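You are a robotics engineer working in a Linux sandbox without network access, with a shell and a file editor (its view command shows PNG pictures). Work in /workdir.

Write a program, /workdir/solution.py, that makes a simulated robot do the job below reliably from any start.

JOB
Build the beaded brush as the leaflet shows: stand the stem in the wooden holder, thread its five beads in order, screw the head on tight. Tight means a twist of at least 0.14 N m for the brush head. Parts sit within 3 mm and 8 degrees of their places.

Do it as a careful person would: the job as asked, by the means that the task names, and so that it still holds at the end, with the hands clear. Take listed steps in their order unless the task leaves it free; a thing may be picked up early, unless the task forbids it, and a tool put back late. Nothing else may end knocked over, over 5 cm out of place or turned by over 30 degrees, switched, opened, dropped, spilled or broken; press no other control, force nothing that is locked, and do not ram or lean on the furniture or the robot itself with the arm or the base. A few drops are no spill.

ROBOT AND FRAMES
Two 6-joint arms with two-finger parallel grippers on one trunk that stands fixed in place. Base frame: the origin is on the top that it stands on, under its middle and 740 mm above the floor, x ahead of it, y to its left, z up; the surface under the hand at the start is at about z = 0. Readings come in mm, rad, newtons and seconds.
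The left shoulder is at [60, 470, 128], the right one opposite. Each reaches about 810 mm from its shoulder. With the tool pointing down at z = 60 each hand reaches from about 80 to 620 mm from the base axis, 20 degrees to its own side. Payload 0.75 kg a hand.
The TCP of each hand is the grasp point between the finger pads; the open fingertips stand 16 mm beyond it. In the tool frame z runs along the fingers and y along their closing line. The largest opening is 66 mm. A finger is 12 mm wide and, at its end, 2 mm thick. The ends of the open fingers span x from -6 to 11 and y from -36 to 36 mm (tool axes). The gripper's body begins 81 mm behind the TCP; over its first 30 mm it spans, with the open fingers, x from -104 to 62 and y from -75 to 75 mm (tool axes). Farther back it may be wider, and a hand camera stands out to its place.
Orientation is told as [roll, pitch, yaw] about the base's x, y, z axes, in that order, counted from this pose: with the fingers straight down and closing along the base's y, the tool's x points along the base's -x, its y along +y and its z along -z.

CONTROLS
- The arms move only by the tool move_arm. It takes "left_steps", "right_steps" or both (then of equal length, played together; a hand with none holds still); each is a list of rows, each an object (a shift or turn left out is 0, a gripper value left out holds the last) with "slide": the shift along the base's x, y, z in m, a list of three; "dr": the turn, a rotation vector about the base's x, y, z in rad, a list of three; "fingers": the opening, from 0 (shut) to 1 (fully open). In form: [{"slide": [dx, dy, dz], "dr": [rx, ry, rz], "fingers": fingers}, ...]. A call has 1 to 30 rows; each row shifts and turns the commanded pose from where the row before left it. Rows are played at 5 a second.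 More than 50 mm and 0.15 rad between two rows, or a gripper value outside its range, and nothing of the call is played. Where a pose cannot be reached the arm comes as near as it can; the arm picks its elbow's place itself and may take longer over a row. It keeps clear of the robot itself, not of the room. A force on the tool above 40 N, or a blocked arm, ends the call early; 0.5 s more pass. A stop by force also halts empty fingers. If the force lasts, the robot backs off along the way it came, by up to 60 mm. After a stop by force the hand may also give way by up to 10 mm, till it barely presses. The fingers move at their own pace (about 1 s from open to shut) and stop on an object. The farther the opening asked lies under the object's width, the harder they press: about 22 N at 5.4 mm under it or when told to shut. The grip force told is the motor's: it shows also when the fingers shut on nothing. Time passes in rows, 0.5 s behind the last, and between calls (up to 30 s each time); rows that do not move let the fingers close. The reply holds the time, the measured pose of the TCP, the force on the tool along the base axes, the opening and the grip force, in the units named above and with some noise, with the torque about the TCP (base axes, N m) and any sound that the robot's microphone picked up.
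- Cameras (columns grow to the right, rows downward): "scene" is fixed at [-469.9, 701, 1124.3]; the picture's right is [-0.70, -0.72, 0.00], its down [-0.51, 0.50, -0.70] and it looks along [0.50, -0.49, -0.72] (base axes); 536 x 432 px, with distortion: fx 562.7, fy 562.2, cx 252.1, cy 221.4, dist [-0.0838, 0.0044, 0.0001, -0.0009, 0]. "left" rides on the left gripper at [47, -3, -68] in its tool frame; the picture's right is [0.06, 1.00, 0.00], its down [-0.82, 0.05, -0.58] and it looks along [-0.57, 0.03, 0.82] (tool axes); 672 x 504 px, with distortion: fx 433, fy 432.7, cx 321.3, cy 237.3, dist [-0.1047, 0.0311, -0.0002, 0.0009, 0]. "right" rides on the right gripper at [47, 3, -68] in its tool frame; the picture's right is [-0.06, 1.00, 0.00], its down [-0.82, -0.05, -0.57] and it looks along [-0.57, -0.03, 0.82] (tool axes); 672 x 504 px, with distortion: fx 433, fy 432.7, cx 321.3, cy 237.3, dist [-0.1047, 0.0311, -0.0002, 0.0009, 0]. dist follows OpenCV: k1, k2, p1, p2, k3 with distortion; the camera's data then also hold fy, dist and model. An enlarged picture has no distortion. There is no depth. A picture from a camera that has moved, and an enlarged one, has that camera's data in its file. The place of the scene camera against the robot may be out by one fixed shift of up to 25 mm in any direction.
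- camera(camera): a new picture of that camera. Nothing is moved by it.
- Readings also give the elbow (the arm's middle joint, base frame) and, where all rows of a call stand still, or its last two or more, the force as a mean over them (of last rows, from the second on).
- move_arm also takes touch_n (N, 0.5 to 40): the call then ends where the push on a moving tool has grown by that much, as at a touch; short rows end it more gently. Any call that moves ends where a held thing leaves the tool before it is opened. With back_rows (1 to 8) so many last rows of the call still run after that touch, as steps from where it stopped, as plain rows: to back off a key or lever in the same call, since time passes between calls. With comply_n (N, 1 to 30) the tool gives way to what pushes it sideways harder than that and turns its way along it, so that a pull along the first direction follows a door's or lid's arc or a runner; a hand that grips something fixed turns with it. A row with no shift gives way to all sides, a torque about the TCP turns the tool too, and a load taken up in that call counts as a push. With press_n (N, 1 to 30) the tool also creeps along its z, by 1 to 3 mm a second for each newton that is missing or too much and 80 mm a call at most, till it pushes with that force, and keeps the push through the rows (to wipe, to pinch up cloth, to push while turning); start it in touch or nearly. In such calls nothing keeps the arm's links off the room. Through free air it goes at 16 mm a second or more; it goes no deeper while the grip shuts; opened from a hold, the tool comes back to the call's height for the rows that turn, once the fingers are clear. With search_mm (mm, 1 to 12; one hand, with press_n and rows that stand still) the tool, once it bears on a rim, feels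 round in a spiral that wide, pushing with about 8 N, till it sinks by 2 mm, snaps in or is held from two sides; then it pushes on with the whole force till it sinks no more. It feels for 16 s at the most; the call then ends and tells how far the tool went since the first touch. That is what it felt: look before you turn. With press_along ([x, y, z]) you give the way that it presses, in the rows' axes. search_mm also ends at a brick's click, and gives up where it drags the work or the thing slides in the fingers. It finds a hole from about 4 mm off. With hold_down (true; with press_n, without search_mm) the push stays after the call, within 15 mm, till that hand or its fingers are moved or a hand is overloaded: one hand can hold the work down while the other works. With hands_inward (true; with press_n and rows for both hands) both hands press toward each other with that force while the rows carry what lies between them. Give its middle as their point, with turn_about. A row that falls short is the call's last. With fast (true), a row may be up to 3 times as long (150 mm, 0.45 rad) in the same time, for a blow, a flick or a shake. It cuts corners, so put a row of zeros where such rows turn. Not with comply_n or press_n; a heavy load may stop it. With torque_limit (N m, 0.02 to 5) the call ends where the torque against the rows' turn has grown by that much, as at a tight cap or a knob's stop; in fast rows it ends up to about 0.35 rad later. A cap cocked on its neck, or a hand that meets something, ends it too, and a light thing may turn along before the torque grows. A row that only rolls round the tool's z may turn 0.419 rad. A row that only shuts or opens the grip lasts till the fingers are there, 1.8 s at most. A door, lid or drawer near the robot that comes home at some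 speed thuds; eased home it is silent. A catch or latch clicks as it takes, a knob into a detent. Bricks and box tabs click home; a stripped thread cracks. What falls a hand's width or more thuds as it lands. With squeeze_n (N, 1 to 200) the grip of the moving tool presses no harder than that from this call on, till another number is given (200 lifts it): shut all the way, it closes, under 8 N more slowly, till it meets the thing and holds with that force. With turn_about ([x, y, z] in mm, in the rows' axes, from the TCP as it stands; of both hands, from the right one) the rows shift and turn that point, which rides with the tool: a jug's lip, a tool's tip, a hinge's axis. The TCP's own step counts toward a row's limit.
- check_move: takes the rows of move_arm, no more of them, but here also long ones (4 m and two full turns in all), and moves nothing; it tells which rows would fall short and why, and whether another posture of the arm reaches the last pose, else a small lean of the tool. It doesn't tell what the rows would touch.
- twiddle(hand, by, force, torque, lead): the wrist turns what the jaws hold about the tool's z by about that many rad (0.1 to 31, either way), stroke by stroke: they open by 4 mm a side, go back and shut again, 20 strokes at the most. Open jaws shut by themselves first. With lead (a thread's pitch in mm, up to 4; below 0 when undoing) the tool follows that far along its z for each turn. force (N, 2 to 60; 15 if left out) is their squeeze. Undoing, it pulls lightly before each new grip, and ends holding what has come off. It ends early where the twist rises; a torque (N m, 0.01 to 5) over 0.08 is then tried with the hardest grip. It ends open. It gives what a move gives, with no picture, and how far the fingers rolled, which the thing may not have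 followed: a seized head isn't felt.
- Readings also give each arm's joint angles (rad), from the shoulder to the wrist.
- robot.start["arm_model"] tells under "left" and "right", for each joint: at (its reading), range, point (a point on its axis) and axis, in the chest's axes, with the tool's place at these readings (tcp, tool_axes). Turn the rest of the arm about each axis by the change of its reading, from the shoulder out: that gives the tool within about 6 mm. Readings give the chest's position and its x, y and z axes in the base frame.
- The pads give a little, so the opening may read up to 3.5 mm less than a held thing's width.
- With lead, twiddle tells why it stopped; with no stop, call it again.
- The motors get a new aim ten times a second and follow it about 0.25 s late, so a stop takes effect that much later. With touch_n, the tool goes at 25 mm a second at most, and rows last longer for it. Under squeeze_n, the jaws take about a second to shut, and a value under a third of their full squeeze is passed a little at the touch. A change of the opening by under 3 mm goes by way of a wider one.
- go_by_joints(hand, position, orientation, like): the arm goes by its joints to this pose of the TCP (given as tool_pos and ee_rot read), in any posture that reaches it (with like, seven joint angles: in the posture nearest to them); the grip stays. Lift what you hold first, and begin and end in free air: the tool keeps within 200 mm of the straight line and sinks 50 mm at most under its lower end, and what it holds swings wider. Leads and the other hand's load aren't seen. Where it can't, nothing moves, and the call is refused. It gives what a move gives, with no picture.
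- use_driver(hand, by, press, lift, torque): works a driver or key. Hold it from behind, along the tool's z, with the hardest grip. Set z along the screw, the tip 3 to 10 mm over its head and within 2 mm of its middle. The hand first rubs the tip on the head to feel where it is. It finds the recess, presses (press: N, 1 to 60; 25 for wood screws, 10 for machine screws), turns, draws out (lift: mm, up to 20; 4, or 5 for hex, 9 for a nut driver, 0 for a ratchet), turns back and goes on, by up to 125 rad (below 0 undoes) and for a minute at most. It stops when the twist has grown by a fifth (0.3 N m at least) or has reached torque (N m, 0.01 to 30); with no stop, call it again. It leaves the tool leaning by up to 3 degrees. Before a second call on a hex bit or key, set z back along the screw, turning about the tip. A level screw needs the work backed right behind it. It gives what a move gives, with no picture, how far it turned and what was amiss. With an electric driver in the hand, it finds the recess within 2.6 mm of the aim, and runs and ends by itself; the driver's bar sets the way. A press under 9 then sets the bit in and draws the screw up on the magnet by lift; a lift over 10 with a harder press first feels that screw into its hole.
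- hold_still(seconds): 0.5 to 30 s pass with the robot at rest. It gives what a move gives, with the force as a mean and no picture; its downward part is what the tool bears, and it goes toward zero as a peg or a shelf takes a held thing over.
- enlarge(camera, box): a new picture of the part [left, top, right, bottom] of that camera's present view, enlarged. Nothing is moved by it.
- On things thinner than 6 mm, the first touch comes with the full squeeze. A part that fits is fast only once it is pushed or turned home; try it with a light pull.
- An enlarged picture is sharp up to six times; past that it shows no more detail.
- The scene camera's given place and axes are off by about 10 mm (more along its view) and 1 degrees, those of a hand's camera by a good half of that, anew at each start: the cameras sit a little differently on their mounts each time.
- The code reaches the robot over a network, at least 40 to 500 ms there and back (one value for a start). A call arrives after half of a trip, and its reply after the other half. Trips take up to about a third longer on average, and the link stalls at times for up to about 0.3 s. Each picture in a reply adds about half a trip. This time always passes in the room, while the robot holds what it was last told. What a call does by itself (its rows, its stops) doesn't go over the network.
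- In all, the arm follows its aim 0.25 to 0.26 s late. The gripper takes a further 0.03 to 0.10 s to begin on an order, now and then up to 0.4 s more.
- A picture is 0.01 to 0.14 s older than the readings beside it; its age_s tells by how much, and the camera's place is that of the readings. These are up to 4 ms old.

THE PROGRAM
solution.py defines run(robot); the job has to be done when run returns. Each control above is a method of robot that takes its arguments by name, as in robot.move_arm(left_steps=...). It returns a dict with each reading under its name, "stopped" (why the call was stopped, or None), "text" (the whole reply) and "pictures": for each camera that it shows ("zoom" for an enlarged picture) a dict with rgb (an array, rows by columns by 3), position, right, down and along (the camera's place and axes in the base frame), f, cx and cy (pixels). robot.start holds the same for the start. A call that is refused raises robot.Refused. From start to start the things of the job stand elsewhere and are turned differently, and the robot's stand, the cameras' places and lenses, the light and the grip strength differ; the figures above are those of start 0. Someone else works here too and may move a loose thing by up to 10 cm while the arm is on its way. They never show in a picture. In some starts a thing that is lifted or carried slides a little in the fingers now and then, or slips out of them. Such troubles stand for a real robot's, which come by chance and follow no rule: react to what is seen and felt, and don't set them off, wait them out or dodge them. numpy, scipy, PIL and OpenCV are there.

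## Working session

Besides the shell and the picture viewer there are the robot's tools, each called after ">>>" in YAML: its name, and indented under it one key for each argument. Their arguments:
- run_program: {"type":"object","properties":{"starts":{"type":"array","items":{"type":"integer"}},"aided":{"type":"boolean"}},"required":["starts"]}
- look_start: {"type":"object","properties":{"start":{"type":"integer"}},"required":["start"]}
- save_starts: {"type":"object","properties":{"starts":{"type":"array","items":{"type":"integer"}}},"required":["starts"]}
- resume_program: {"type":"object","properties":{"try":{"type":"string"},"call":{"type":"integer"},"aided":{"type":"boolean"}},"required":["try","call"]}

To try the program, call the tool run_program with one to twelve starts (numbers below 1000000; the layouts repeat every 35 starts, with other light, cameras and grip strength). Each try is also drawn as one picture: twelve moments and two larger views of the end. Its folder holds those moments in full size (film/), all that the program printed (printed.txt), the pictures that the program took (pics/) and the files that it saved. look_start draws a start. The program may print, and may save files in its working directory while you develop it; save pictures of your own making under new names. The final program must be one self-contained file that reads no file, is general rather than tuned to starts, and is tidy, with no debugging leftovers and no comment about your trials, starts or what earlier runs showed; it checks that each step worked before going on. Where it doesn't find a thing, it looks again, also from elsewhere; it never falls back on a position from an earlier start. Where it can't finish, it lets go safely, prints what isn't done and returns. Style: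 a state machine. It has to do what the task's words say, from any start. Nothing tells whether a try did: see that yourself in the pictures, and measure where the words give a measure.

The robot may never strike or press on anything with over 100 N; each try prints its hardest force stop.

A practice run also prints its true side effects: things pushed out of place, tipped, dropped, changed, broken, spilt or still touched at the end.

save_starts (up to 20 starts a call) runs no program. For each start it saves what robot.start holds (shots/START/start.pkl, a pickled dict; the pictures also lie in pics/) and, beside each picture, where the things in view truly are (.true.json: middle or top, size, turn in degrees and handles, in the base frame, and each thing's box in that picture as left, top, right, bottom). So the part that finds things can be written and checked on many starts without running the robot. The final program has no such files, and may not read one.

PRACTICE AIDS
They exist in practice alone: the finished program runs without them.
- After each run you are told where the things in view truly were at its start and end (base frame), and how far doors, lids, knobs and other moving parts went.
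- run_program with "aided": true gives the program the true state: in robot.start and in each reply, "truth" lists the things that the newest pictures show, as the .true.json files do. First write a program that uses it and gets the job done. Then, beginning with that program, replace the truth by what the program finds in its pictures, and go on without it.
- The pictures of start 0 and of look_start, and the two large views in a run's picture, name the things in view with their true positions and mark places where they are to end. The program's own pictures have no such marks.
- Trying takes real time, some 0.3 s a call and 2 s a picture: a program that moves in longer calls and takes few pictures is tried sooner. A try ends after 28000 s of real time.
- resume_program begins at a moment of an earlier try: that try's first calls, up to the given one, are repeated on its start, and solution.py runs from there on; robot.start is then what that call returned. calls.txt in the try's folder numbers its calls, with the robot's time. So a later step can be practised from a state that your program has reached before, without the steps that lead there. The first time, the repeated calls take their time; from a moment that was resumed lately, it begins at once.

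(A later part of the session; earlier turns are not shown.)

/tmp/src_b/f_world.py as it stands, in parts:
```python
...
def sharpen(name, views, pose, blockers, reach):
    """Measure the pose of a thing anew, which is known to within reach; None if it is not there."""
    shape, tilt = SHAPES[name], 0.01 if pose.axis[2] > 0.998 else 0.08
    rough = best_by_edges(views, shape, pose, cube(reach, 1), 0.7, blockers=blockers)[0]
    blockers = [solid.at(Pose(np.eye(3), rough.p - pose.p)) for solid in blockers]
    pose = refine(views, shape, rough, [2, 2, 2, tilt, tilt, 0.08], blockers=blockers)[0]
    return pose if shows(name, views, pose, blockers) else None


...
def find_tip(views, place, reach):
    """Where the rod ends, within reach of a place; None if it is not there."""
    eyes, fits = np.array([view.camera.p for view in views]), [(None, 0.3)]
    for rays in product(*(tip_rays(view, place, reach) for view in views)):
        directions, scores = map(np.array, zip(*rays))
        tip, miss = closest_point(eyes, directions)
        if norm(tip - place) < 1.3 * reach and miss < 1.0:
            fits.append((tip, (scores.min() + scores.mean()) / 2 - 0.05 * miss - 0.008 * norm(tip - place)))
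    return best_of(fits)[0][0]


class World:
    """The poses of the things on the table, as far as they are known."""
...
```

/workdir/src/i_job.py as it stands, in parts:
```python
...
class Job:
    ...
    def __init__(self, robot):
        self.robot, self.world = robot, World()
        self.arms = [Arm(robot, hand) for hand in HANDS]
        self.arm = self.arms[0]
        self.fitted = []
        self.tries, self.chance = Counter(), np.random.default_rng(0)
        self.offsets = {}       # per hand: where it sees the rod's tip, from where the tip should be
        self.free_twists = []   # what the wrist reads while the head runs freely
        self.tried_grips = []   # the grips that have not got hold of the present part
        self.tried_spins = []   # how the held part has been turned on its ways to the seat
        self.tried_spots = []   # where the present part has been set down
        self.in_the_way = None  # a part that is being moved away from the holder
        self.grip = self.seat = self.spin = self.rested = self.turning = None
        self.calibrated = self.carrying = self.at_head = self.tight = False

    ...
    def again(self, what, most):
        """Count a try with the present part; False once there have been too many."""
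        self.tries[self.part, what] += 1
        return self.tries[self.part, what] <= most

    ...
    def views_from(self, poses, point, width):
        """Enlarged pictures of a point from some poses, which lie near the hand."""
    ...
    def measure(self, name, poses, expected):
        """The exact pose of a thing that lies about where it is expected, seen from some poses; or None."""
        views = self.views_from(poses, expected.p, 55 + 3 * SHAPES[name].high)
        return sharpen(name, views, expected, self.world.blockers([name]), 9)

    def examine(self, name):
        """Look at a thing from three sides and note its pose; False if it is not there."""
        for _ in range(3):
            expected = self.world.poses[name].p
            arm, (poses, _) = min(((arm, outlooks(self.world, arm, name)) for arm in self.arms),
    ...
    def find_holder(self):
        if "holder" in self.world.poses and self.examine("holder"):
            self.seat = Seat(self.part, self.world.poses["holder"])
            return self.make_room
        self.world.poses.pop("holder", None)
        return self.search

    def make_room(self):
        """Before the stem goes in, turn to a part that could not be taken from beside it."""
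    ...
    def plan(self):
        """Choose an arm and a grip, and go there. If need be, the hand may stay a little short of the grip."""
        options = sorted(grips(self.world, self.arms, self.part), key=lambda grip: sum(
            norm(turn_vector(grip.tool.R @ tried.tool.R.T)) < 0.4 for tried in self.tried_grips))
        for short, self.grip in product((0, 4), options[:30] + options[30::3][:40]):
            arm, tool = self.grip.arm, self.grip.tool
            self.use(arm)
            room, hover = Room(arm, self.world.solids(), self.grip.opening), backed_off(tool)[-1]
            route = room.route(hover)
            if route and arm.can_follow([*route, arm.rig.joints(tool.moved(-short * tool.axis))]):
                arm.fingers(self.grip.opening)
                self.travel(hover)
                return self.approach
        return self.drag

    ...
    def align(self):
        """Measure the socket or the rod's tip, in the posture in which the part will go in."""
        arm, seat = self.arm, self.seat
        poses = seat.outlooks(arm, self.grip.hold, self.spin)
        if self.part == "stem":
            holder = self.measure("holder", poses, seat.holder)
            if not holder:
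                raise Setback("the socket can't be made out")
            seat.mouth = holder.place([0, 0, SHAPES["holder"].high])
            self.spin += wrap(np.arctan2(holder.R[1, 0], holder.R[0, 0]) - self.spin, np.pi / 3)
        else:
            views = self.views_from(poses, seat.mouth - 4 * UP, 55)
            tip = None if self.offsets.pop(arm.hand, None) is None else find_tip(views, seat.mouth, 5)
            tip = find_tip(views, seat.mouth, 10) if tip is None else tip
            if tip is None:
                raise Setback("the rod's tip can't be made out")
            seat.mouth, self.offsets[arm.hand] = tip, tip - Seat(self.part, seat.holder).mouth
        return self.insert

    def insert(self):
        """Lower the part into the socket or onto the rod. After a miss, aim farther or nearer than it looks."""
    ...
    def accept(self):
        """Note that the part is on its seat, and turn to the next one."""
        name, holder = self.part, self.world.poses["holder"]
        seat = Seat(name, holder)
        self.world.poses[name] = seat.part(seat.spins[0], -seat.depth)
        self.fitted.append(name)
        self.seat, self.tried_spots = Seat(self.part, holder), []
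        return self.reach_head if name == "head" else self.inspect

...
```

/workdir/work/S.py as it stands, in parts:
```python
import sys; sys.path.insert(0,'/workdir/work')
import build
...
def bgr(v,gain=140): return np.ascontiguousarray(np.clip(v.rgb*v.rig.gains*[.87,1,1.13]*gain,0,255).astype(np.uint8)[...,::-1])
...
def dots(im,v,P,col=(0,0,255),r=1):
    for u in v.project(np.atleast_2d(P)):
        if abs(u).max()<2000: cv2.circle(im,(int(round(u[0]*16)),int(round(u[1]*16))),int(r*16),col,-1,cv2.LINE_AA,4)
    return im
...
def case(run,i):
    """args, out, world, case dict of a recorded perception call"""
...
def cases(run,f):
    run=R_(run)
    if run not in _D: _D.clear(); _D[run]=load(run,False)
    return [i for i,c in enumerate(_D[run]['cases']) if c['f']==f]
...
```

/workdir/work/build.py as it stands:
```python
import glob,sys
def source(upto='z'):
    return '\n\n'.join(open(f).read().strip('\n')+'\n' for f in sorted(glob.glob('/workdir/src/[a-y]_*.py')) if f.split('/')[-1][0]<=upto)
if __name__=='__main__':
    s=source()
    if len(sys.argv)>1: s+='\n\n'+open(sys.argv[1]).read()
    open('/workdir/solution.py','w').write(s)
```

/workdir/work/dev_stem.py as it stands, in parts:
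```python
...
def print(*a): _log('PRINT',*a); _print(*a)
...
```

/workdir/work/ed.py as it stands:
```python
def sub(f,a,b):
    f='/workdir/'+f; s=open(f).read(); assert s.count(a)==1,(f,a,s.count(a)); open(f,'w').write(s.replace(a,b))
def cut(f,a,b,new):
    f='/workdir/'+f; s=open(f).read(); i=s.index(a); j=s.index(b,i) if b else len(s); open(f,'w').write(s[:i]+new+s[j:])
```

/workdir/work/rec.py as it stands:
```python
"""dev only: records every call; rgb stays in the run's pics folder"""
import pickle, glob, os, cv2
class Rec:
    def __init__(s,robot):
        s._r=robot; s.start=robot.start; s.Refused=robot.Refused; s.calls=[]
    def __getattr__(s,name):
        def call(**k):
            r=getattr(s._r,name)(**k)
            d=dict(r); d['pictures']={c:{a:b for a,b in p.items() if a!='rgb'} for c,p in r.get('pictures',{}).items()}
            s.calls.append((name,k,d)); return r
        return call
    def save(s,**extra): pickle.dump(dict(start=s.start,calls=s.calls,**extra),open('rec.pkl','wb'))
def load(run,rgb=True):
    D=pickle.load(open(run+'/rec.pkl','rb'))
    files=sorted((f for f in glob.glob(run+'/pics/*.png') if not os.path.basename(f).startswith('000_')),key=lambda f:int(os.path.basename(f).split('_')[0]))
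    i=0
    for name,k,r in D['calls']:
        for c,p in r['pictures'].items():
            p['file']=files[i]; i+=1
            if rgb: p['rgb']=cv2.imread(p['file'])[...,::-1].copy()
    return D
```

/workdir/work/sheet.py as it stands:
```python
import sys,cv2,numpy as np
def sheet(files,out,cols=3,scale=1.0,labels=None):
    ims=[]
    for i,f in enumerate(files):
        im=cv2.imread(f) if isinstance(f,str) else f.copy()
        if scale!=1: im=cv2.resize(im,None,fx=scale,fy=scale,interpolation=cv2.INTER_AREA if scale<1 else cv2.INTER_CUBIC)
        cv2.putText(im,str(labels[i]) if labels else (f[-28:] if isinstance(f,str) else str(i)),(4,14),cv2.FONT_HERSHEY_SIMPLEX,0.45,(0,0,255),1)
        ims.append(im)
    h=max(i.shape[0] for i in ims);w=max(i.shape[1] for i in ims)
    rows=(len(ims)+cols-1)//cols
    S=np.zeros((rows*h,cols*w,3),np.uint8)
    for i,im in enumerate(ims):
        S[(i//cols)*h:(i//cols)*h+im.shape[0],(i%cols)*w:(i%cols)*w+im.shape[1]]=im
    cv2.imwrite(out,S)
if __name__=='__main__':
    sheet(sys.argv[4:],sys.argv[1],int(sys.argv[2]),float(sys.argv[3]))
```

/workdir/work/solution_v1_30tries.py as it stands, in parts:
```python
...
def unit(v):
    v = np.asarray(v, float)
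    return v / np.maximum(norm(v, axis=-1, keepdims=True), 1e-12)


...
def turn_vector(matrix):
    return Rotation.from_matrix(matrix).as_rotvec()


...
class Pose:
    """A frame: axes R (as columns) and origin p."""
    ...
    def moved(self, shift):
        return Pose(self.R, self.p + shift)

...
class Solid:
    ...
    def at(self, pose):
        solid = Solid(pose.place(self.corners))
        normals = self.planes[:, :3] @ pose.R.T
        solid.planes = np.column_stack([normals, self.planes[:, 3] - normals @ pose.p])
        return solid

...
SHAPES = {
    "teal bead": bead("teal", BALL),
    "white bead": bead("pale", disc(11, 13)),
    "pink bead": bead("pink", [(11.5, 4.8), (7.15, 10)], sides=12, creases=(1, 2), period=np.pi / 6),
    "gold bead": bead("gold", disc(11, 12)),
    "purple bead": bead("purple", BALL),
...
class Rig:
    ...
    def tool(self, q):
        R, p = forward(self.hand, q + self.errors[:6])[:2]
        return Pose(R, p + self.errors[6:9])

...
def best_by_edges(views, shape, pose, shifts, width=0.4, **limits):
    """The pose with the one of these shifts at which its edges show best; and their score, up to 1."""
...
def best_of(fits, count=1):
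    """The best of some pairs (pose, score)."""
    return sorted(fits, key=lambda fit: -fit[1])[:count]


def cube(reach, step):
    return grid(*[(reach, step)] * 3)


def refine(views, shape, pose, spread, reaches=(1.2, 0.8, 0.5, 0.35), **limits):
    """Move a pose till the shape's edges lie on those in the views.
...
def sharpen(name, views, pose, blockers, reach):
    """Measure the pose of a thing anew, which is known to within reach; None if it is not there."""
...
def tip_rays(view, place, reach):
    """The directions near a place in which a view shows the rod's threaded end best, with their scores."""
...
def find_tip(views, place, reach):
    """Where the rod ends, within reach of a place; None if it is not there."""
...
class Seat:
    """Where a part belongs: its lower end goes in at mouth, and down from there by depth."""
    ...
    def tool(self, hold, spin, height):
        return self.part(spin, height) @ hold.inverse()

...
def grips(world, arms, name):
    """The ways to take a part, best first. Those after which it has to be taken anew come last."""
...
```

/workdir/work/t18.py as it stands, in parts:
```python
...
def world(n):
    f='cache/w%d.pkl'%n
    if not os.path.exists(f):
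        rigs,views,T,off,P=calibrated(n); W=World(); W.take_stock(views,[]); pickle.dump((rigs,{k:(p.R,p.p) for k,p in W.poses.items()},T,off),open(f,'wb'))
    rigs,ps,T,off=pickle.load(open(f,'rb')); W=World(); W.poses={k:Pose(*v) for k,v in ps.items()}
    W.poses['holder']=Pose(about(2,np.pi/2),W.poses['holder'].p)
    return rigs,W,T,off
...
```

```bash
cd /workdir && cat > work/e90.py <<'E'
import sys; sys.path.insert(0,'/workdir/work')
from ed import *
sub('src/i_job.py','''        """The exact pose of a thing that lies about where it is expected, seen from some poses; or None."""
        views = self.views_from(poses, expected.p, 55 + 3 * SHAPES[name].high)
        return sharpen(name, views, expected, self.world.blockers([name]), 9)
''','''        """The exact pose of a thing that lies about where it is expected, seen from some poses; or None.

        The two arms may disagree about a place, so the search goes wider once it has failed before.
        """
        views, blockers = self.views_from(poses, expected.p, 55 + 3 * SHAPES[name].high), self.world.blockers([name])
        pose = sharpen(name, views, expected, blockers, 9)
        return pose if pose or self.again("measure", 1) else sharpen(name, views, expected, blockers, 17)
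''')
sub('src/i_job.py','''            tip = None if self.offsets.pop(arm.hand, None) is None else find_tip(views, seat.mouth, 5)
            tip = find_tip(views, seat.mouth, 10) if tip is None else tip
            if tip is None:
''','''            reaches = (10, 18) if self.offsets.pop(arm.hand, None) is None else (5, 10, 18)
            tips = (find_tip(views, seat.mouth, reach) for reach in reaches)
            tip = next((tip for tip in tips if tip is not None), None)
            if tip is None:
''')
sub('src/i_job.py','''        options = sorted(grips(self.world, self.arms, self.part), key=lambda grip: sum(
            norm(turn_vector(grip.tool.R @ tried.tool.R.T)) < 0.4 for tried in self.tried_grips))
''','''        def rank(grip):
            tried = sum(norm(turn_vector(grip.tool.R @ other.tool.R.T)) < 0.4 for other in self.tried_grips)
            return tried, not (grip.fits and self.tried_arm not in (None, grip.arm))

        options = sorted(grips(self.world, self.arms, self.part), key=rank)
''')
sub('src/i_job.py','''        self.in_the_way = None  # a part''','''        self.tried_arm = None   # the arm that has last failed to fit the present part
        self.in_the_way = None  # a part''')
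sub('src/i_job.py','''        self.seat, self.tried_spots = Seat(self.part, holder), []
''','''        self.seat, self.tried_spots, self.tried_arm = Seat(self.part, holder), [], None
''')
sub('src/i_job.py','''            return self.make_room
        return self.inspect

    def reach_head''','''            return self.make_room
        self.tried_arm = self.arm if self.grip.fits else self.tried_arm
        return self.inspect

    def reach_head''')
E
python3 work/e90.py && cat > work/t87.py <<'E'
from S import *
rng=np.random.default_rng(0)
runs=sorted(r for r in glob.glob('/workdir/runs/0*') if os.path.exists(r+'/log.txt'))[-14:]
bad=0;n=0;none=0
for run in runs:
    try: cs=cases(run,'find_tip')
    except Exception as e: print(run,e); continue
    out=[]
    for i in cs:
        a,o,w,c=case(run,i); views,place,reach=a
        if o is None: continue
        for k in range(2):
            d=unit(rng.normal(size=3)*[1,1,.6])*rng.uniform(9,17); p=o+d; t=time.time()
            tip=None
            for r in (10,18):
                tip=find_tip(views,p,r)
                if tip is not None: break
            n+=1
            if tip is None: none+=1; out.append('#%d None'%i)
            elif norm(tip-o)>.5: bad+=1; out.append('#%d r%d %s'%(i,r,tip-o))
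    print(os.path.basename(run),len(cs),out,'%.1fs'%(time.time()-t),flush=True)
print(n,'bad',bad,'none',none)
E
cd work && export OMP_NUM_THREADS=1 OPENBLAS_NUM_THREADS=1 && timeout 560 python3 t87.py
```

```text
Traceback (most recent call last):
  File "/workdir/work/t87.py", line 21, in <module>
    print(os.path.basename(run),len(cs),out,'%.1fs'%(time.time()-t),flush=True)
                                                                 ^
NameError: name 't' is not defined
```

```bash
cd /workdir/work && sed -i 's/^bad=0;n=0;none=0/bad=0;n=0;none=0;t=0/' t87.py && export OMP_NUM_THREADS=1 OPENBLAS_NUM_THREADS=1 && timeout 570 python3 t87.py
```

```text
039_start161 0 [] 1798030418.9s
039_start191 0 [] 1798030419.0s
039_start196 0 [] 1798030419.1s
040_start156 0 [] 1798030419.1s
040_start183 0 [] 1798030419.1s
040_start191 0 [] 1798030419.1s
040_start226 0 [] 1798030419.2s
040_start231 0 [] 1798030419.2s
041_start175 6 ['#40 r18 [ 0.03  0.58 -1.36]', '#49 r18 [ 0.11  0.07 -0.72]', '#49 r10 [-0.05  0.23 -1.08]', '#68 r18 [-0.02 -0.14  0.64]'] 0.6s
041_start191 6 ['#16 r10 [0.   0.48 0.46]', '#25 r10 [ 0.12  0.31 -0.84]', '#25 r18 [-0.07 -0.23  0.52]', '#34 r18 [ 0.23 -0.3  -0.62]', '#43 r18 [ 0.16 -0.12  0.49]', '#61 r18 [-0.17 -0.29  0.52]'] 0.5s
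041_start198 6 ['#36 r10 [-0.07  0.13  0.66]', '#54 r10 [-0.04 -0.21 -1.96]', '#54 r18 [ 0.25  0.72 -1.13]', '#63 None'] 0.1s
041_start203 8 ['#25 r10 [ 0.13 -0.05 -0.64]', '#43 r18 [0.28 0.15 0.42]', '#43 r18 [0.28 0.13 0.4 ]', '#61 None', '#67 None'] 0.5s
041_start208 6 ['#25 r18 [-0.01  0.39 -0.43]', '#34 r18 [-0.05 -0.07 -1.06]', '#34 r18 [-0.03 -0.13 -0.72]', '#43 r10 [-0.09  0.35  0.46]', '#43 r10 [-0.03 -0.19 -0.49]', '#66 None', '#66 None'] 0.5s
047_start1026 8 ['#35 r18 [ 0.04 -0.21 -1.17]', '#44 r18 [ 0.12 -0.1  -0.62]', '#62 r10 [-0.27 -0.07 -1.47]'] 0.5s
78 bad 24 none 5
```

```bash
cd /workdir/work && cat > t88.py <<'E'
from S import *
rng=np.random.default_rng(0)
runs=sorted(r for r in glob.glob('/workdir/runs/0*') if os.path.exists(r+'/log.txt'))[-6:]
for run in runs:
    cs=cases(run,'find_tip')
    for i in cs:
        a,o,w,c=case(run,i); views,place,reach=a
        if o is None: continue
        o2=find_tip(views,o,3)
        out=[]
        for k in range(3):
            d=unit(rng.normal(size=3)*[1,1,.6])*rng.uniform(9,17); p=o+d
            for r in (10,18):
                tip=find_tip(views,p,r)
                if tip is not None: break
            if tip is None: out.append('None d%s'%d); continue
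            t2=find_tip(views,tip,3)
            out.append('%.1f/%s'%(norm(tip-o),'%.1f'%norm(t2-o) if t2 is not None else None))
        print(os.path.basename(run),i,c['part'],'first d %.1f'%norm(o-place),'second',None if o2 is None else o2-o,out,flush=True)
E
export OMP_NUM_THREADS=1 OPENBLAS_NUM_THREADS=1 && timeout 570 python3 t88.py
```

```text
041_start175 22 teal bead first d 4.5 second [-0.    0.05  0.03] ['0.1/0.1', '0.3/0.1', '0.2/0.1']
041_start175 31 white bead first d 1.4 second [-0.01 -0.01  0.02] ['0.2/0.0', '0.2/0.1', '0.2/0.1']
041_start175 40 pink bead first d 4.5 second [-0.01  0.02 -0.19] ['1.0/0.2', '0.6/0.2', '0.5/0.2']
041_start175 49 gold bead first d 1.6 second [-0.03  0.03  0.  ] ['0.4/0.1', '0.3/0.1', '0.3/0.1']
041_start175 59 purple bead first d 2.0 second [ 0.    0.02 -0.03] ['0.2/0.1', '0.5/0.1', '0.4/0.1']
041_start175 68 head first d 1.2 second [-0.   -0.    0.01] ['0.6/0.1', '0.7/0.0', '0.4/0.1']
041_start191 16 teal bead first d 3.4 second [-0.02  0.07  0.06] ['0.2/0.0', '0.2/0.1', '0.4/0.1']
041_start191 25 white bead first d 0.6 second [-0.02 -0.    0.01] ['0.3/0.0', '1.0/0.1', 'None d[ -8.38 -14.24   2.9 ]']
041_start191 34 pink bead first d 1.2 second [ 0.03 -0.03 -0.03] ['0.6/0.1', '0.5/0.0', '0.7/0.1']
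041_start191 43 gold bead first d 0.7 second [-0.01  0.02 -0.  ] ['0.2/0.0', '0.2/0.0', '0.5/0.0']
041_start191 52 purple bead first d 0.8 second [0.01 0.   0.02] ['0.4/0.1', '0.2/0.0', '0.2/0.0']
041_start191 61 head first d 0.5 second [-0.   -0.   -0.01] ['0.3/0.0', '0.9/0.0', '0.1/0.0']
041_start198 18 teal bead first d 3.6 second [-0.01 -0.03 -0.06] ['0.3/0.1', '0.1/0.1', '0.2/0.1']
041_start198 27 white bead first d 3.6 second [-0.01 -0.02 -0.05] ['0.6/0.1', '1.4/0.1', '0.3/0.1']
041_start198 36 pink bead first d 0.7 second [-0.01  0.01  0.03] ['0.4/0.1', '0.5/0.1', '0.3/0.0']
041_start198 45 gold bead first d 0.6 second [ 0.01 -0.04 -0.04] ['0.1/0.0', '0.2/0.0', '0.5/0.0']
041_start198 54 purple bead first d 1.3 second [-0.01 -0.02 -0.03] ['0.6/0.1', '0.3/0.1', '0.3/0.0']
041_start198 63 head first d 1.5 second [ 0.02 -0.07 -0.01] ['None d[ 8.14 -4.81  0.99]', 'None d[-5.17 15.1   0.89]', 'None d[-13.05   9.62  -1.94]']
041_start203 16 teal bead first d 5.1 second [ 0.01  0.02 -0.08] ['0.3/0.1', '0.1/0.0', '0.3/0.1']
041_start203 25 white bead first d 6.8 second [-0.02  0.13  0.14] ['0.4/0.2', '0.4/0.3', '0.5/0.2']
041_start203 34 pink bead first d 0.7 second [-0.   -0.    0.01] ['0.2/0.0', '0.3/0.0', '0.5/0.0']
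041_start203 43 gold bead first d 0.7 second [-0.01 -0.03 -0.01] ['0.3/0.0', '0.6/0.0', '0.4/0.0']
041_start203 52 purple bead first d 0.6 second [ 0.   -0.02 -0.03] ['0.1/0.1', '0.2/0.0', '1.0/0.1']
041_start203 61 head first d 5.7 second [ 0.1  -0.1   0.26] ['None d[  0.51 -11.04 -11.45]', 'None d[10.19 -8.45 -2.99]', '0.1/0.3']
041_start203 67 head first d 7.4 second [-0.02 -0.02  0.05] ['0.1/0.1', '0.2/0.1', '0.1/0.1']
041_start208 16 teal bead first d 3.1 second [0.   0.04 0.05] ['0.3/0.0', 'None d[-14.62   3.28   1.13]', '0.3/0.0']
041_start208 25 white bead first d 1.9 second [-0.    0.03 -0.06] ['0.4/0.1', '1.4/0.1', '0.2/0.1']
041_start208 34 pink bead first d 0.7 second [ 0.01 -0.03 -0.02] ['0.8/0.0', '0.4/0.0', '0.3/0.1']
041_start208 43 gold bead first d 0.4 second [-0.01 -0.01 -0.  ] ['0.2/0.0', '0.8/0.0', '0.2/0.0']
041_start208 52 purple bead first d 0.9 second [ 0.02 -0.01  0.02] ['0.5/0.0', '0.1/0.0', '0.2/0.0']
041_start208 66 head first d 1.1 second [-0.04 -0.04  0.03] ['None d[ 5.4   6.35 -5.27]', 'None d[12.54 -5.02 -6.5 ]', 'None d[ 1.82 -9.53 -6.75]']
047_start1026 16 teal bead first d 7.3 second [-0.01 -0.02  0.01] ['0.2/0.0', '0.2/0.0', '2.2/0.0']
047_start1026 21 teal bead first d 2.3 second [-0.01 -0.08  0.09] ['0.1/0.1', '0.1/0.2', '0.4/0.1']
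047_start1026 26 teal bead first d 0.7 second [ 0.01  0.01 -0.02] ['0.3/0.0', '0.3/0.0', '0.4/0.0']
047_start1026 35 white bead first d 2.5 second [-0.01  0.02 -0.01] ['0.6/0.1', '0.3/0.1', '0.3/0.0']
047_start1026 44 pink bead first d 0.6 second [-0.01  0.03  0.04] ['2.0/0.0', '0.4/0.1', '0.5/0.0']
047_start1026 53 gold bead first d 0.8 second [ 0.02 -0.   -0.01] ['0.4/0.0', '0.4/0.1', '0.2/0.1']
047_start1026 62 purple bead first d 0.5 second [-0.01  0.    0.03] ['0.2/0.0', '0.2/0.1', '0.1/0.0']
047_start1026 71 head first d 1.1 second [ 0.03 -0.01 -0.03] ['0.5/0.1', 'None d[-9.39 12.35 -0.53]', '0.3/0.1']
```

```bash
cd /workdir/work && cat > t89.py <<'E'
from S import *
ims=[]
for run,i,d in (('041_start198',63,[8.14,-4.81,1]),('041_start208',66,[5.4,6.35,-5.27]),('047_start1026',71,[-9.39,12.35,-.5])):
    a,o,w,c=case(run,i); views,place,reach=a
    p=o+d
    for v in views:
        im=bgr(v); rays=tip_rays(v,p,18)
        print(run,'at true',[round(float(s),2) for d,s in tip_rays(v,o,3)],'displaced',[(round(float(s),2),round(float(norm(np.cross(d,o-v.camera.p))),1)) for d,s in rays])
        dots(im,v,o,(0,0,255),3); dots(im,v,p,(255,0,0),3)
        for k,(d,s) in enumerate(rays): dots(im,v,v.camera.p+d*norm(place-v.camera.p),(0,255,0) if k==0 else (0,160,160),2)
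        ims.append(cv2.resize(im,(448,336),interpolation=cv2.INTER_AREA))
cv2.imwrite('o.png',np.vstack([np.hstack(ims[0::2]),np.hstack(ims[1::2])]))
E
export OMP_NUM_THREADS=1 OPENBLAS_NUM_THREADS=1 && python3 t89.py
```

```text
041_start198 at true [0.48, 0.28, 0.19, 0.13] displaced [(0.51, 0.1), (0.28, 1.2), (0.16, 1.2), (0.11, 2.2)]
041_start198 at true [0.38, 0.25, 0.2, 0.17] displaced [(0.34, 0.5), (0.29, 4.9), (0.28, 27.0), (0.26, 7.2)]
041_start208 at true [0.47, 0.27, 0.21, 0.13] displaced [(0.45, 0.3), (0.26, 15.2)]
041_start208 at true [0.39, 0.23, 0.21, 0.15] displaced [(0.36, 0.3), (0.36, 19.3), (0.35, 6.8)]
047_start1026 at true [0.68, 0.49, 0.25, 0.24] displaced [(0.46, 1.1), (0.42, 0.2), (0.23, 2.2), (0.23, 1.6)]
047_start1026 at true [0.71, 0.4, 0.26, 0.18] displaced [(0.37, 0.2), (0.36, 1.3), (0.24, 0.8), (0.19, 2.0)]
```

View /workdir/work/o.png

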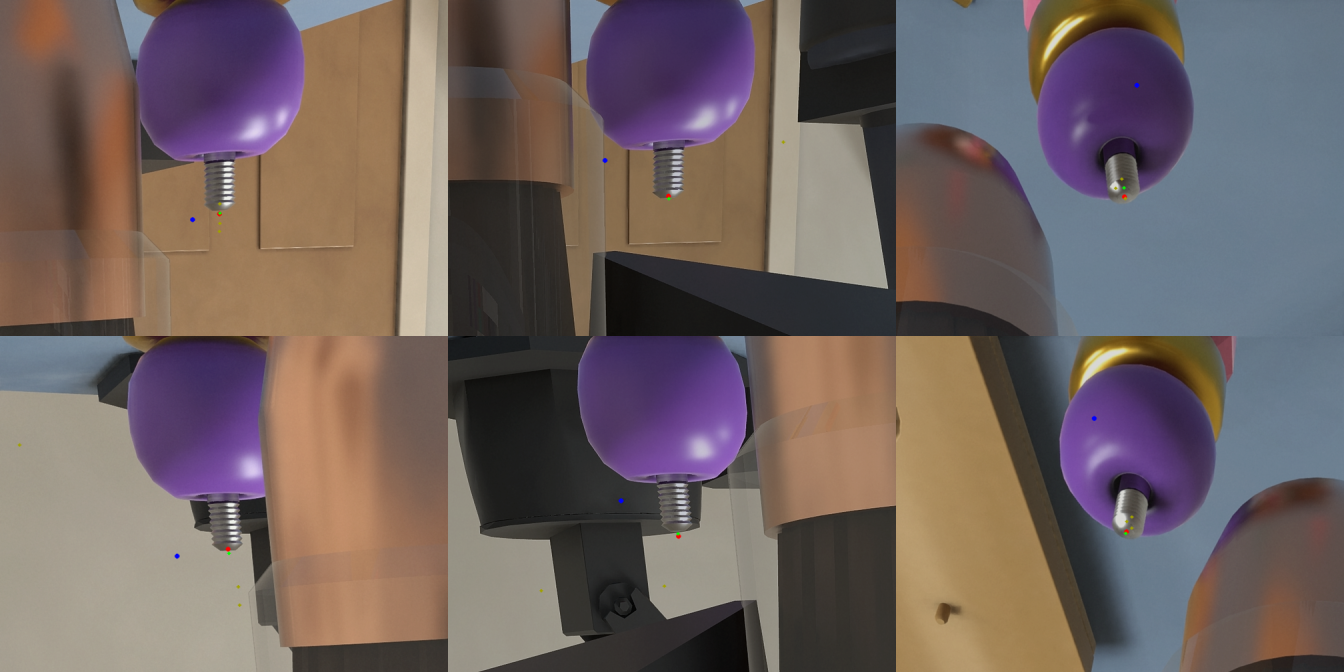

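```bash
cd /workdir && cat > work/e91.py <<'E'
import sys; sys.path.insert(0,'/workdir/work')
from ed import *
sub('src/f_world.py','''        if norm(tip - place) < 1.3 * reach and miss < 1.0:
            fits.append((tip, (scores.min() + scores.mean()) / 2 - 0.05 * miss - 0.008 * norm(tip - place)))
    return best_of(fits)[0][0]
''','''        if norm(tip - place) < 1.3 * reach and miss < 1.0:
            doubt = 0.05 * miss + 0.08 * norm(tip - place) / max(reach, 10)
            fits.append((tip, (scores.min() + scores.mean()) / 2 - doubt))
    tip = best_of(fits)[0][0]
    return tip if tip is None or norm(tip - place) < 8 else find_tip(views, tip, 3)
''')
E
python3 work/e91.py; cd work; export OMP_NUM_THREADS=1 OPENBLAS_NUM_THREADS=1; timeout 280 python3 t87.py | tail -7
cat > t90.py <<'E'
from S import *
rng=np.random.default_rng(0)
runs=sorted(r for r in glob.glob('/workdir/runs/0*') if os.path.exists(r+'/log.txt'))[-3:]
for run in runs:
    out=[]
    for i in cases(run,'sharpen'):
        a,o,w,c=case(run,i); name,views,pose,blockers,reach=a
        if o is None: continue
        d=unit(rng.normal(size=3)*[1,1,.5])*rng.uniform(11,17); sh=o.p+d-pose.p
        B=[s.at(Pose(np.eye(3),sh)) for s in blockers]; t=time.time()
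        r=sharpen(name,views,pose.moved(sh),B,9); k=9
        if not r: r=sharpen(name,views,pose.moved(sh),B,17); k=17
        out.append('%s r%d %s'%(name[:4],k,'None' if not r else '%.1f'%norm(r.p-o.p)))
    print(os.path.basename(run),out,'%.1fs'%(time.time()-t),flush=True)
E
timeout 280 python3 t90.py
```

```text
041_start175 6 [] 0.6s
041_start191 6 [] 0.6s
041_start198 6 ['#63 None'] 0.2s
041_start203 8 ['#61 None', '#67 None'] 0.6s
041_start208 6 ['#66 None'] 0.5s
047_start1026 8 [] 0.5s
78 bad 0 none 4
041_start203 ['stem r9 3.4', 'hold r9 0.0', 'stem r9 2.1', 'teal r9 0.6', 'teal r9 3.7', 'whit r17 0.0', 'whit r17 0.0', 'pink r9 0.0', 'pink r9 0.1', 'gold r9 0.4', 'gold r9 0.1', 'purp r9 0.6', 'purp r9 0.0', 'head r9 0.1', 'head r9 0.2', 'head r9 0.2'] 0.2s
041_start208 ['stem r9 2.6', 'hold r17 0.0', 'stem r9 0.6', 'teal r9 0.0', 'teal r9 0.5', 'whit r17 0.2', 'whit r9 8.6', 'pink r9 8.3', 'pink r9 0.0', 'gold r9 10.9', 'gold r9 0.1', 'purp r9 0.5', 'purp r9 0.0', 'head r9 0.6', 'head r9 0.1', 'head r9 0.1', 'head r9 0.1'] 0.2s
047_start1026 ['stem r9 0.5', 'hold r9 0.1', 'stem r9 0.8', 'teal r9 0.3', 'teal r9 0.1', 'whit r17 0.0', 'whit r9 0.1', 'pink r9 0.0', 'pink r9 6.4', 'gold r17 0.0', 'gold r9 7.7', 'purp r9 0.1', 'purp r9 0.3', 'head r9 0.0', 'head r9 0.4', 'head r17 0.0'] 1.2s
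```

```bash
cd /workdir && cat > work/e92.py <<'E'
import sys; sys.path.insert(0,'/workdir/work')
from ed import *
sub('src/f_world.py','''    rough = best_by_edges(views, shape, pose, cube(reach, 1), 0.7, blockers=blockers)[0]
    blockers = [solid.at(Pose(np.eye(3), rough.p - pose.p)) for solid in blockers]
    pose = refine(views, shape, rough, [2, 2, 2, tilt, tilt, 0.08], blockers=blockers)[0]
''','''    for _ in range(2):
        shift = best_by_edges(views, shape, pose, cube(reach, 1), 0.7, blockers=blockers)[0].p - pose.p
        pose, blockers = pose.moved(shift), [solid.at(Pose(np.eye(3), shift)) for solid in blockers]
        if abs(shift).max() < reach - 1.5:
            break
    pose = refine(views, shape, pose, [2, 2, 2, tilt, tilt, 0.08], blockers=blockers)[0]
''')
sub('src/f_world.py','''which is known to within reach; None''','''which is known to within about reach; None''')
E
python3 work/e92.py; cd work; export OMP_NUM_THREADS=1 OPENBLAS_NUM_THREADS=1; sed -i 's/\[-3:\]/[-6:]/' t90.py; timeout 500 python3 t90.py
```

```text
041_start175 ['gold r9 0.5', 'stem r9 0.4', 'hold r9 0.0', 'stem r9 0.1', 'teal r9 0.1', 'teal r9 0.1', 'whit r9 0.1', 'whit r9 0.0', 'pink r9 0.0', 'pink r9 0.2', 'gold r9 0.1', 'gold r9 0.0', 'purp r9 0.1', 'purp r9 0.0', 'head r9 0.0', 'head r9 0.0', 'head r9 0.0'] 0.3s
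041_start191 ['stem r9 0.1', 'hold r9 0.0', 'stem r9 0.1', 'teal r9 0.0', 'teal r9 0.0', 'whit r9 0.0', 'whit r9 0.1', 'pink r9 0.0', 'pink r9 0.0', 'gold r9 0.0', 'gold r9 0.0', 'purp r9 0.1', 'purp r9 0.1', 'head r9 0.0', 'head r9 0.0', 'head r9 0.0'] 0.3s
041_start198 ['stem r9 0.0', 'hold r9 0.0', 'stem r9 0.0', 'teal r9 0.0', 'teal r9 0.0', 'whit r9 0.1', 'whit r9 0.1', 'pink r9 0.1', 'pink r9 0.0', 'gold r9 0.1', 'gold r9 0.1', 'purp r9 0.3', 'purp r9 0.1', 'head r9 0.0', 'head r9 0.1', 'head r9 0.1'] 0.3s
041_start203 ['stem r9 3.4', 'hold r9 0.0', 'stem r9 0.6', 'teal r9 0.1', 'teal r9 1.8', 'whit r9 0.0', 'whit r9 0.0', 'pink r9 0.0', 'pink r9 0.0', 'gold r9 0.0', 'gold r9 10.4', 'purp r9 0.0', 'purp r9 0.0', 'head r17 0.0', 'head r9 0.1', 'head r9 0.2'] 0.3s
041_start208 ['stem r9 0.0', 'hold r9 0.0', 'stem r9 0.0', 'teal r9 0.1', 'teal r9 0.1', 'whit r9 0.1', 'whit r9 0.0', 'pink r9 0.0', 'pink r9 0.1', 'gold r9 0.1', 'gold r9 0.1', 'purp r9 0.1', 'purp r9 0.0', 'head r9 0.1', 'head r17 0.0', 'head r9 0.0', 'head r9 0.0'] 0.3s
047_start1026 ['stem r9 0.3', 'hold r9 0.0', 'stem r9 0.3', 'teal r9 0.8', 'teal r9 0.1', 'whit r9 0.3', 'whit r9 0.1', 'pink r9 0.1', 'pink r9 0.0', 'gold r9 0.1', 'gold r9 0.0', 'purp r9 0.0', 'purp r9 0.0', 'head r9 0.1', 'head r9 0.1', 'head r9 0.0'] 0.3s
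```

```bash
cd /workdir && awk 'length>120{print FILENAME": "FNR}' src/*.py; python3 work/build.py work/dev.py
```

```text
(no output)
```

>>> run_program:
  starts: [1026,1061,1096,56,161,64]
  aided: true

```text
start 1026: the program ran to its end; ended at 958 s after 578 calls; force stops 0; side effects: none; picture: runs/048_start1026/film.png
truly, at the start (base frame, mm): brush stem middle [237.0, 6.0, 68.0], turned -56.0 degrees; teal bead middle [209.0, 120.0, 9.0], turned -5.0 degrees; white bead middle [200.0, 380.0, 7.0], turned 119.0 degrees; pink bead middle [250.0, 196.0, 10.0], turned -47.0 degrees; gold bead middle [366.0, -37.0, 6.0], turned 55.0 degrees; purple bead middle [247.0, 481.0, 9.0], turned 121.0 degrees; brush head middle [151.0, -20.0, 35.0], turned 63.0 degrees; parts board middle [253.0, -19.0, 12.0], turned -56.0 degrees; leaflet middle [574.0, 63.0, 133.0], turned -100.0 degrees; orange bead middle [171.0, 305.0, 19.0], turned -105.0 degrees; black bead middle [116.0, 294.0, 17.0], turned -105.0 degrees; parts board middle [134.0, 263.0, 9.0], turned -105.0 degrees
truly, at the end (base frame, mm): brush stem middle [280.0, 100.0, 72.0], turned -92.0 degrees; teal bead middle [279.0, 100.0, 55.0], turned 12.0 degrees; white bead middle [280.0, 100.0, 70.0], turned -40.0 degrees; pink bead middle [280.0, 100.0, 87.0], turned 25.0 degrees; gold bead middle [280.0, 100.0, 103.0], turned 114.0 degrees; purple bead middle [280.0, 100.0, 118.0], turned -155.0 degrees; brush head middle [280.0, 100.0, 161.0], turned 33.0 degrees; orange bead middle [171.0, 305.0, 19.0], turned -105.0 degrees; black bead middle [116.0, 294.0, 17.0], turned -105.0 degrees; parts board middle [134.0, 263.0, 9.0], turned -105.0 degrees
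The brush is built.

start 1061: the program ran to its end; ended at 946 s after 565 calls; force stops 0; side effects: none; picture: runs/048_start1061/film.png
truly, at the start (base frame, mm): brush stem middle [237.0, 6.0, 68.0], turned -56.0 degrees; teal bead middle [209.0, 120.0, 9.0], turned -5.0 degrees; white bead middle [200.0, 380.0, 7.0], turned 119.0 degrees; pink bead middle [250.0, 196.0, 10.0], turned -47.0 degrees; gold bead middle [366.0, -37.0, 6.0], turned 55.0 degrees; purple bead middle [247.0, 481.0, 9.0], turned 121.0 degrees; brush head middle [151.0, -20.0, 35.0], turned 63.0 degrees; parts board middle [253.0, -19.0, 12.0], turned -56.0 degrees; leaflet middle [574.0, 63.0, 133.0], turned -100.0 degrees; orange bead middle [171.0, 305.0, 19.0], turned -105.0 degrees; parts board middle [134.0, 263.0, 9.0], turned -105.0 degrees; black bead middle [116.0, 294.0, 17.0], turned -105.0 degrees
truly, at the end (base frame, mm): brush stem middle [280.0, 100.0, 72.0], turned -92.0 degrees; teal bead middle [280.0, 100.0, 55.0], turned 24.0 degrees; white bead middle [280.0, 100.0, 70.0], turned -58.0 degrees; pink bead middle [280.0, 100.0, 87.0], turned 29.0 degrees; gold bead middle [280.0, 100.0, 103.0], turned 88.0 degrees; purple bead middle [280.0, 100.0, 118.0], turned -159.0 degrees; brush head middle [280.0, 100.0, 161.0], turned 43.0 degrees; orange bead middle [171.0, 305.0, 19.0], turned -105.0 degrees; black bead middle [116.0, 294.0, 17.0], turned -105.0 degrees; parts board middle [134.0, 263.0, 9.0], turned -105.0 degrees
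The brush is built.

start 1096: the program ran to its end; ended at 1405 s after 766 calls; force stops 0; side effects: none; picture: runs/048_start1096/film.png
truly, at the start (base frame, mm): brush stem middle [237.0, 6.0, 68.0], turned -56.0 degrees; teal bead middle [209.0, 120.0, 9.0], turned -5.0 degrees; white bead middle [200.0, 380.0, 7.0], turned 119.0 degrees; pink bead middle [250.0, 196.0, 10.0], turned -47.0 degrees; gold bead middle [366.0, -37.0, 6.0], turned 55.0 degrees; purple bead middle [247.0, 481.0, 9.0], turned 121.0 degrees; brush head middle [151.0, -20.0, 35.0], turned 63.0 degrees; parts board middle [253.0, -19.0, 12.0], turned -56.0 degrees; orange bead middle [171.0, 305.0, 19.0], turned -105.0 degrees; leaflet middle [574.0, 63.0, 133.0], turned -100.0 degrees; black bead middle [116.0, 294.0, 17.0], turned -105.0 degrees; parts board middle [134.0, 263.0, 9.0], turned -105.0 degrees
truly, at the end (base frame, mm): brush stem middle [280.0, 100.0, 72.0], turned -90.0 degrees; teal bead middle [280.0, 100.0, 55.0], turned 25.0 degrees; white bead middle [280.0, 101.0, 71.0], turned -32.0 degrees; pink bead middle [280.0, 101.0, 87.0], turned -105.0 degrees; gold bead middle [280.0, 100.0, 103.0], turned 77.0 degrees; purple bead middle [161.0, 432.0, 9.0], turned 121.0 degrees; brush head middle [151.0, -20.0, 35.0], turned 63.0 degrees; orange bead middle [171.0, 305.0, 19.0], turned -105.0 degrees; black bead middle [116.0, 294.0, 17.0], turned -105.0 degrees; parts board middle [134.0, 263.0, 9.0], turned -105.0 degrees
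purple bead: no grip is free
purple bead: no grip is free
purple bead: no grip is free
purple bead: looking again
purple bead: no grip is free
purple bead: looking again
purple bead: no grip is free
purple bead: looking again
purple bead: no grip is free
purple bead: looking again
purple bead: no grip is free
purple bead: looking again
purple bead: no grip is free
Not done: the purple bead is not fitted, the head is not fitted, the head is not tight.

start 56: the program ran to its end; ended at 941 s after 620 calls; force stops 0; side effects: none; picture: runs/048_start56/film.png
truly, at the start (base frame, mm): brush stem middle [104.0, -213.0, 68.0], turned -69.0 degrees; teal bead middle [65.0, -94.0, 9.0], turned 129.0 degrees; white bead middle [291.0, 2.0, 7.0], turned -21.0 degrees; pink bead middle [138.0, 40.0, 10.0], turned 148.0 degrees; gold bead middle [202.0, -189.0, 6.0], turned 5.0 degrees; purple bead middle [129.0, -74.0, 9.0], turned -129.0 degrees; brush head middle [195.0, -123.0, 35.0], turned -160.0 degrees; orange bead middle [245.0, 210.0, 19.0], turned -90.0 degrees; parts board middle [115.0, -241.0, 12.0], turned -69.0 degrees; black bead middle [195.0, 185.0, 17.0], turned -90.0 degrees
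truly, at the end (base frame, mm): brush stem middle [230.0, -50.0, 72.0], turned 87.0 degrees; teal bead middle [230.0, -50.0, 55.0], turned 160.0 degrees; white bead middle [230.0, -50.0, 70.0], turned -60.0 degrees; pink bead middle [230.0, -50.0, 87.0], turned -170.0 degrees; gold bead middle [230.0, -50.0, 103.0], turned 80.0 degrees; purple bead middle [230.0, -50.0, 118.0], turned 178.0 degrees; brush head middle [230.0, -50.0, 161.0], turned 161.0 degrees; orange bead middle [245.0, 210.0, 19.0], turned -90.0 degrees; parts board middle [115.0, -241.0, 12.0], turned -69.0 degrees; black bead middle [195.0, 185.0, 17.0], turned -90.0 degrees; parts board middle [220.0, 160.0, 9.0], turned -90.0 degrees
pink bead: it did not go in
pink bead: it did not go in
The brush is built.

start 161: the program ran to its end; ended at 895 s after 677 calls; force stops 0; side effects: none; picture: runs/048_start161/film.png
truly, at the start (base frame, mm): brush stem middle [104.0, -213.0, 68.0], turned -69.0 degrees; white bead middle [291.0, 2.0, 7.0], turned -21.0 degrees; pink bead middle [138.0, 40.0, 10.0], turned 148.0 degrees; gold bead middle [202.0, -189.0, 6.0], turned 5.0 degrees; purple bead middle [129.0, -74.0, 9.0], turned -129.0 degrees; brush head middle [195.0, -123.0, 35.0], turned -160.0 degrees; orange bead middle [245.0, 210.0, 19.0], turned -90.0 degrees; black bead middle [195.0, 185.0, 17.0], turned -90.0 degrees; parts board middle [220.0, 160.0, 9.0], turned -90.0 degrees; parts board middle [115.0, -241.0, 12.0], turned -69.0 degrees; leaflet middle [443.0, -59.0, 133.0], turned -85.0 degrees
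truly, at the end (base frame, mm): brush stem middle [230.0, -50.0, 72.0], turned -153.0 degrees; teal bead middle [230.0, -50.0, 55.0], turned 154.0 degrees; white bead middle [230.0, -50.0, 70.0], turned -56.0 degrees; pink bead middle [230.0, -49.0, 87.0], turned 21.0 degrees; gold bead middle [230.0, -49.0, 103.0], turned 38.0 degrees; purple bead middle [230.0, -49.0, 118.0], turned 157.0 degrees; brush head middle [230.0, -50.0, 161.0], turned 172.0 degrees; orange bead middle [245.0, 210.0, 19.0], turned -90.0 degrees; parts board middle [114.0, -240.0, 12.0], turned -69.0 degrees; black bead middle [195.0, 185.0, 17.0], turned -90.0 degrees; parts board middle [220.0, 160.0, 9.0], turned -90.0 degrees
pink bead: looking again
purple bead: it did not go in
purple bead: it did not go in
The brush is built.

start 64: the program ran to its end; ended at 869 s after 627 calls; force stops 0; side effects: none; picture: runs/048_start64/film.png
truly, at the start (base frame, mm): brush stem middle [59.0, -159.0, 68.0], turned -68.0 degrees; teal bead middle [262.0, 14.0, 9.0], turned 117.0 degrees; white bead middle [8.0, 179.0, 7.0], turned 0.0 degrees; pink bead middle [-23.0, 105.0, 10.0], turned -116.0 degrees; gold bead middle [73.0, 141.0, 6.0], turned -85.0 degrees; purple bead middle [92.0, 67.0, 9.0], turned -76.0 degrees; brush head middle [243.0, -127.0, 35.0], turned -78.0 degrees; leaflet middle [433.0, -121.0, 133.0], turned -93.0 degrees; orange bead middle [195.0, 260.0, 19.0], turned -90.0 degrees; parts board middle [170.0, 210.0, 9.0], turned -90.0 degrees; black bead middle [145.0, 235.0, 17.0], turned -90.0 degrees; parts board middle [70.0, -187.0, 12.0], turned -68.0 degrees
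truly, at the end (base frame, mm): brush stem middle [180.0, 0.0, 72.0], turned 26.0 degrees; teal bead middle [180.0, -1.0, 55.0], turned 116.0 degrees; white bead middle [180.0, 0.0, 70.0], turned -39.0 degrees; pink bead middle [180.0, 0.0, 87.0], turned -140.0 degrees; gold bead middle [180.0, -1.0, 103.0], turned -26.0 degrees; purple bead middle [180.0, -1.0, 118.0], turned -18.0 degrees; brush head middle [180.0, 0.0, 161.0], turned -147.0 degrees; orange bead middle [195.0, 260.0, 19.0], turned -90.0 degrees; black bead middle [145.0, 235.0, 17.0], turned -90.0 degrees; parts board middle [170.0, 210.0, 9.0], turned -90.0 degrees; parts board middle [70.0, -185.0, 12.0], turned -68.0 degrees
The brush is built.
```

```bash
cd /workdir && grep -n "purple" -A1 runs/048_start1096/log.txt | cut -c1-200 | head -70; grep -n "BODIES" -A22 src/c_shape.py | sed -n 1,70p
```

```text
117:INSPECT [purple bead left] call 379 t 42
118:    recognise #47 purple bead [157.5 429.2   5.9] tilt 0 yaw -177 edges 0.61
119:    recognise #48 purple bead [158.7 430.2   5.9] tilt 0 yaw -147 edges 0.62
120-    truth [161.0, 432.0, 9.0] tilt 0 yaw 121.0 open 66.1 twist 0.00
121:PLAN [purple bead left] call 404 t 47
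122-    grips #49 0
123:DRAG [purple bead left] call 404 t 48
124-    truth [161.0, 432.0, 9.0] tilt 0 yaw 121.0 open 66.1 twist 0.00
125:PRINT purple bead: no grip is free
126:RECOVER [purple bead left] call 404 t 48
127:INSPECT [purple bead left] call 406 t 48
128:    recognise #50 purple bead [159.  430.3   5.9] tilt 0 yaw -148 edges 0.61
129-    truth [161.0, 432.0, 9.0] tilt 0 yaw 121.0 open 66.1 twist 0.01
130:PLAN [purple bead left] call 421 t 51
131-    grips #51 0
132:DRAG [purple bead left] call 421 t 52
133-    truth [161.0, 432.0, 9.0] tilt 0 yaw 121.0 open 66.1 twist 0.01
134:PRINT purple bead: no grip is free
135:RECOVER [purple bead left] call 421 t 52
136:INSPECT [purple bead left] call 423 t 52
137:    recognise #52 purple bead [159.1 430.5   5.8] tilt 0 yaw -148 edges 0.58
138-    truth [161.0, 432.0, 9.0] tilt 0 yaw 121.0 open 66.1 twist 0.04
139:PLAN [purple bead left] call 438 t 55
140-    grips #53 0
141:DRAG [purple bead left] call 438 t 56
142-    truth [161.0, 432.0, 9.0] tilt 0 yaw 121.0 open 66.1 twist 0.04
143:PRINT purple bead: no grip is free
144:RECOVER [purple bead left] call 438 t 56
145:SEARCH [purple bead left] call 440 t 56
146:PRINT purple bead: looking again
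147-    take_stock #54 missing []
148:INSPECT [purple bead right] call 486 t 61
149:    recognise #55 purple bead [159.1 429.6   6.8] tilt 4 yaw -156 edges 0.61
150-    truth [161.0, 432.0, 9.0] tilt 0 yaw 121.0 open 66.1 twist 0.03
151:PLAN [purple bead left] call 501 t 63
152-    grips #56 0
153:DRAG [purple bead left] call 501 t 64
154-    truth [161.0, 432.0, 9.0] tilt 0 yaw 121.0 open 66.1 twist 0.03
155:PRINT purple bead: no grip is free
156:RECOVER [purple bead left] call 501 t 65
157:SEARCH [purple bead left] call 503 t 65
158:PRINT purple bead: looking again
159-    take_stock #57 missing []
160:INSPECT [purple bead right] call 552 t 69
161:    recognise #58 purple bead [159.1 430.1   5.9] tilt 0 yaw -162 edges 0.61
162-    truth [161.0, 432.0, 9.0] tilt 0 yaw 121.0 open 66.1 twist 0.01
163:PLAN [purple bead left] call 566 t 71
164-    grips #59 0
165:DRAG [purple bead left] call 566 t 72
166-    truth [161.0, 432.0, 9.0] tilt 0 yaw 121.0 open 66.1 twist 0.01
167:PRINT purple bead: no grip is free
168:RECOVER [purple bead left] call 566 t 72
169:SEARCH [purple bead left] call 568 t 73
170:PRINT purple bead: looking again
171-    take_stock #60 missing []
172:INSPECT [purple bead right] call 617 t 79
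173:    recognise #61 purple bead [159.1 430.3   5.8] tilt 0 yaw -145 edges 0.59
174-    truth [161.0, 432.0, 9.0] tilt 0 yaw 121.0 open 66.1 twist 0.03
175:PLAN [purple bead left] call 631 t 81
176-    grips #62 0
177:DRAG [purple bead left] call 631 t 82
178-    truth [161.0, 432.0, 9.0] tilt 0 yaw 121.0 open 66.1 twist 0.03
179:PRINT purple bead: no grip is free
180:RECOVER [purple bead left] call 631 t 82
181:SEARCH [purple bead left] call 633 t 82
182:PRINT purple bead: looking again
183-    take_stock #63 missing []
184:INSPECT [purple bead right] call 676 t 85
185:    recognise #64 purple bead [158.8 429.6   5.8] tilt 0 yaw -138 edges 0.61
186-    truth [161.0, 432.0, 9.0] tilt 0 yaw 121.0 open 66.1 twist 0.03
201:BODIES = {name: [shape.solid] for name, shape in SHAPES.items()}
202:BODIES.update({name: [box((-x, x), (-y, y), (0, z))] for name, (x, y, z) in BOARDS.items()})
203:BODIES["leaflet"] = [Solid([*PANEL, (97, -210, 0), (97, 210, 0)])]
204:BODIES["stem"] += [column(4, 18, STEM_TIP)]
205:BODIES["holder"] += [box((-53, 53), (-12, 12), (-12, -10)), box((-48, 48), (-5, 5), (-12, -6))]
206:BODIES["trunk"] += [column(37, 20, 85), Solid(rings([(26, 20), (32, 500)], 8) - [[[0, 0, 0]], [[100, 0, 0]]])]
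207:BODIES["flat board"] += [column(3, 10, 17).at(Pose(np.eye(3), [x, 25 if x % 50 else -25, 0]))
208-                         for x in range(-75, 76, 25)]
209:BODIES["brush"] = [column(14, 0, 128)]
210:BODIES["arm"] = [column(98, 0, 130), column(65, 0, 170)]
211-
212-# The gripper, in the tool's frame. A part is held at PAD.
213-PAD = np.array([4.0, 0.0, 10.0])
214-FINGERTIPS = np.array([4.95, 0.0, 16.0])
215-CLEAR_SIGHT = unit([-0.28, 0.0, 0.96])      # from the camera past the fingertips
216-FINGER = Solid([(-0.4, 0, 16), (10.3, 0, 16), (9.6, 1.9, 16), (-0.4, 1.9, 16),
217-                (-21.1, 5.5, -45), (22, 5.5, -45), (22.2, 27.3, -45), (-21, 27.3, -45)])
218-KNUCKLE = box((-30, 30), (5, 28), (-81, -45))
219-HOUSING = [box((-24, 24), (-75, 75), (-112, -81)), box((-35, 30), (-35, 35), (-230, -112)),
220-           box((-112, -35), (-30, 30), (-150, -100)), box((24, 66), (-12, 12), (-95, -66))]
221-
222-
223-def finger_places(opening):
224-    return [Pose(np.diag([1, side, 1]), [0, side * opening / 2, 0]) for side in (1, -1)]
225-
226-
227-def finger_edges(opening):
228-    """The edges by which the ends of the fingers show in their camera."""
229-    ends = np.array([[(-0.4, 0, 16), (10.3, 0, 16)], [(-0.4, 0, 16), (-7.2, 1.8, -4)],
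230-                     [(9.6, 1.9, 16), (12.7, 8.2, 1)]])
231-    return Wire(np.vstack([place.place(ends) for place in finger_places(opening)]))
```

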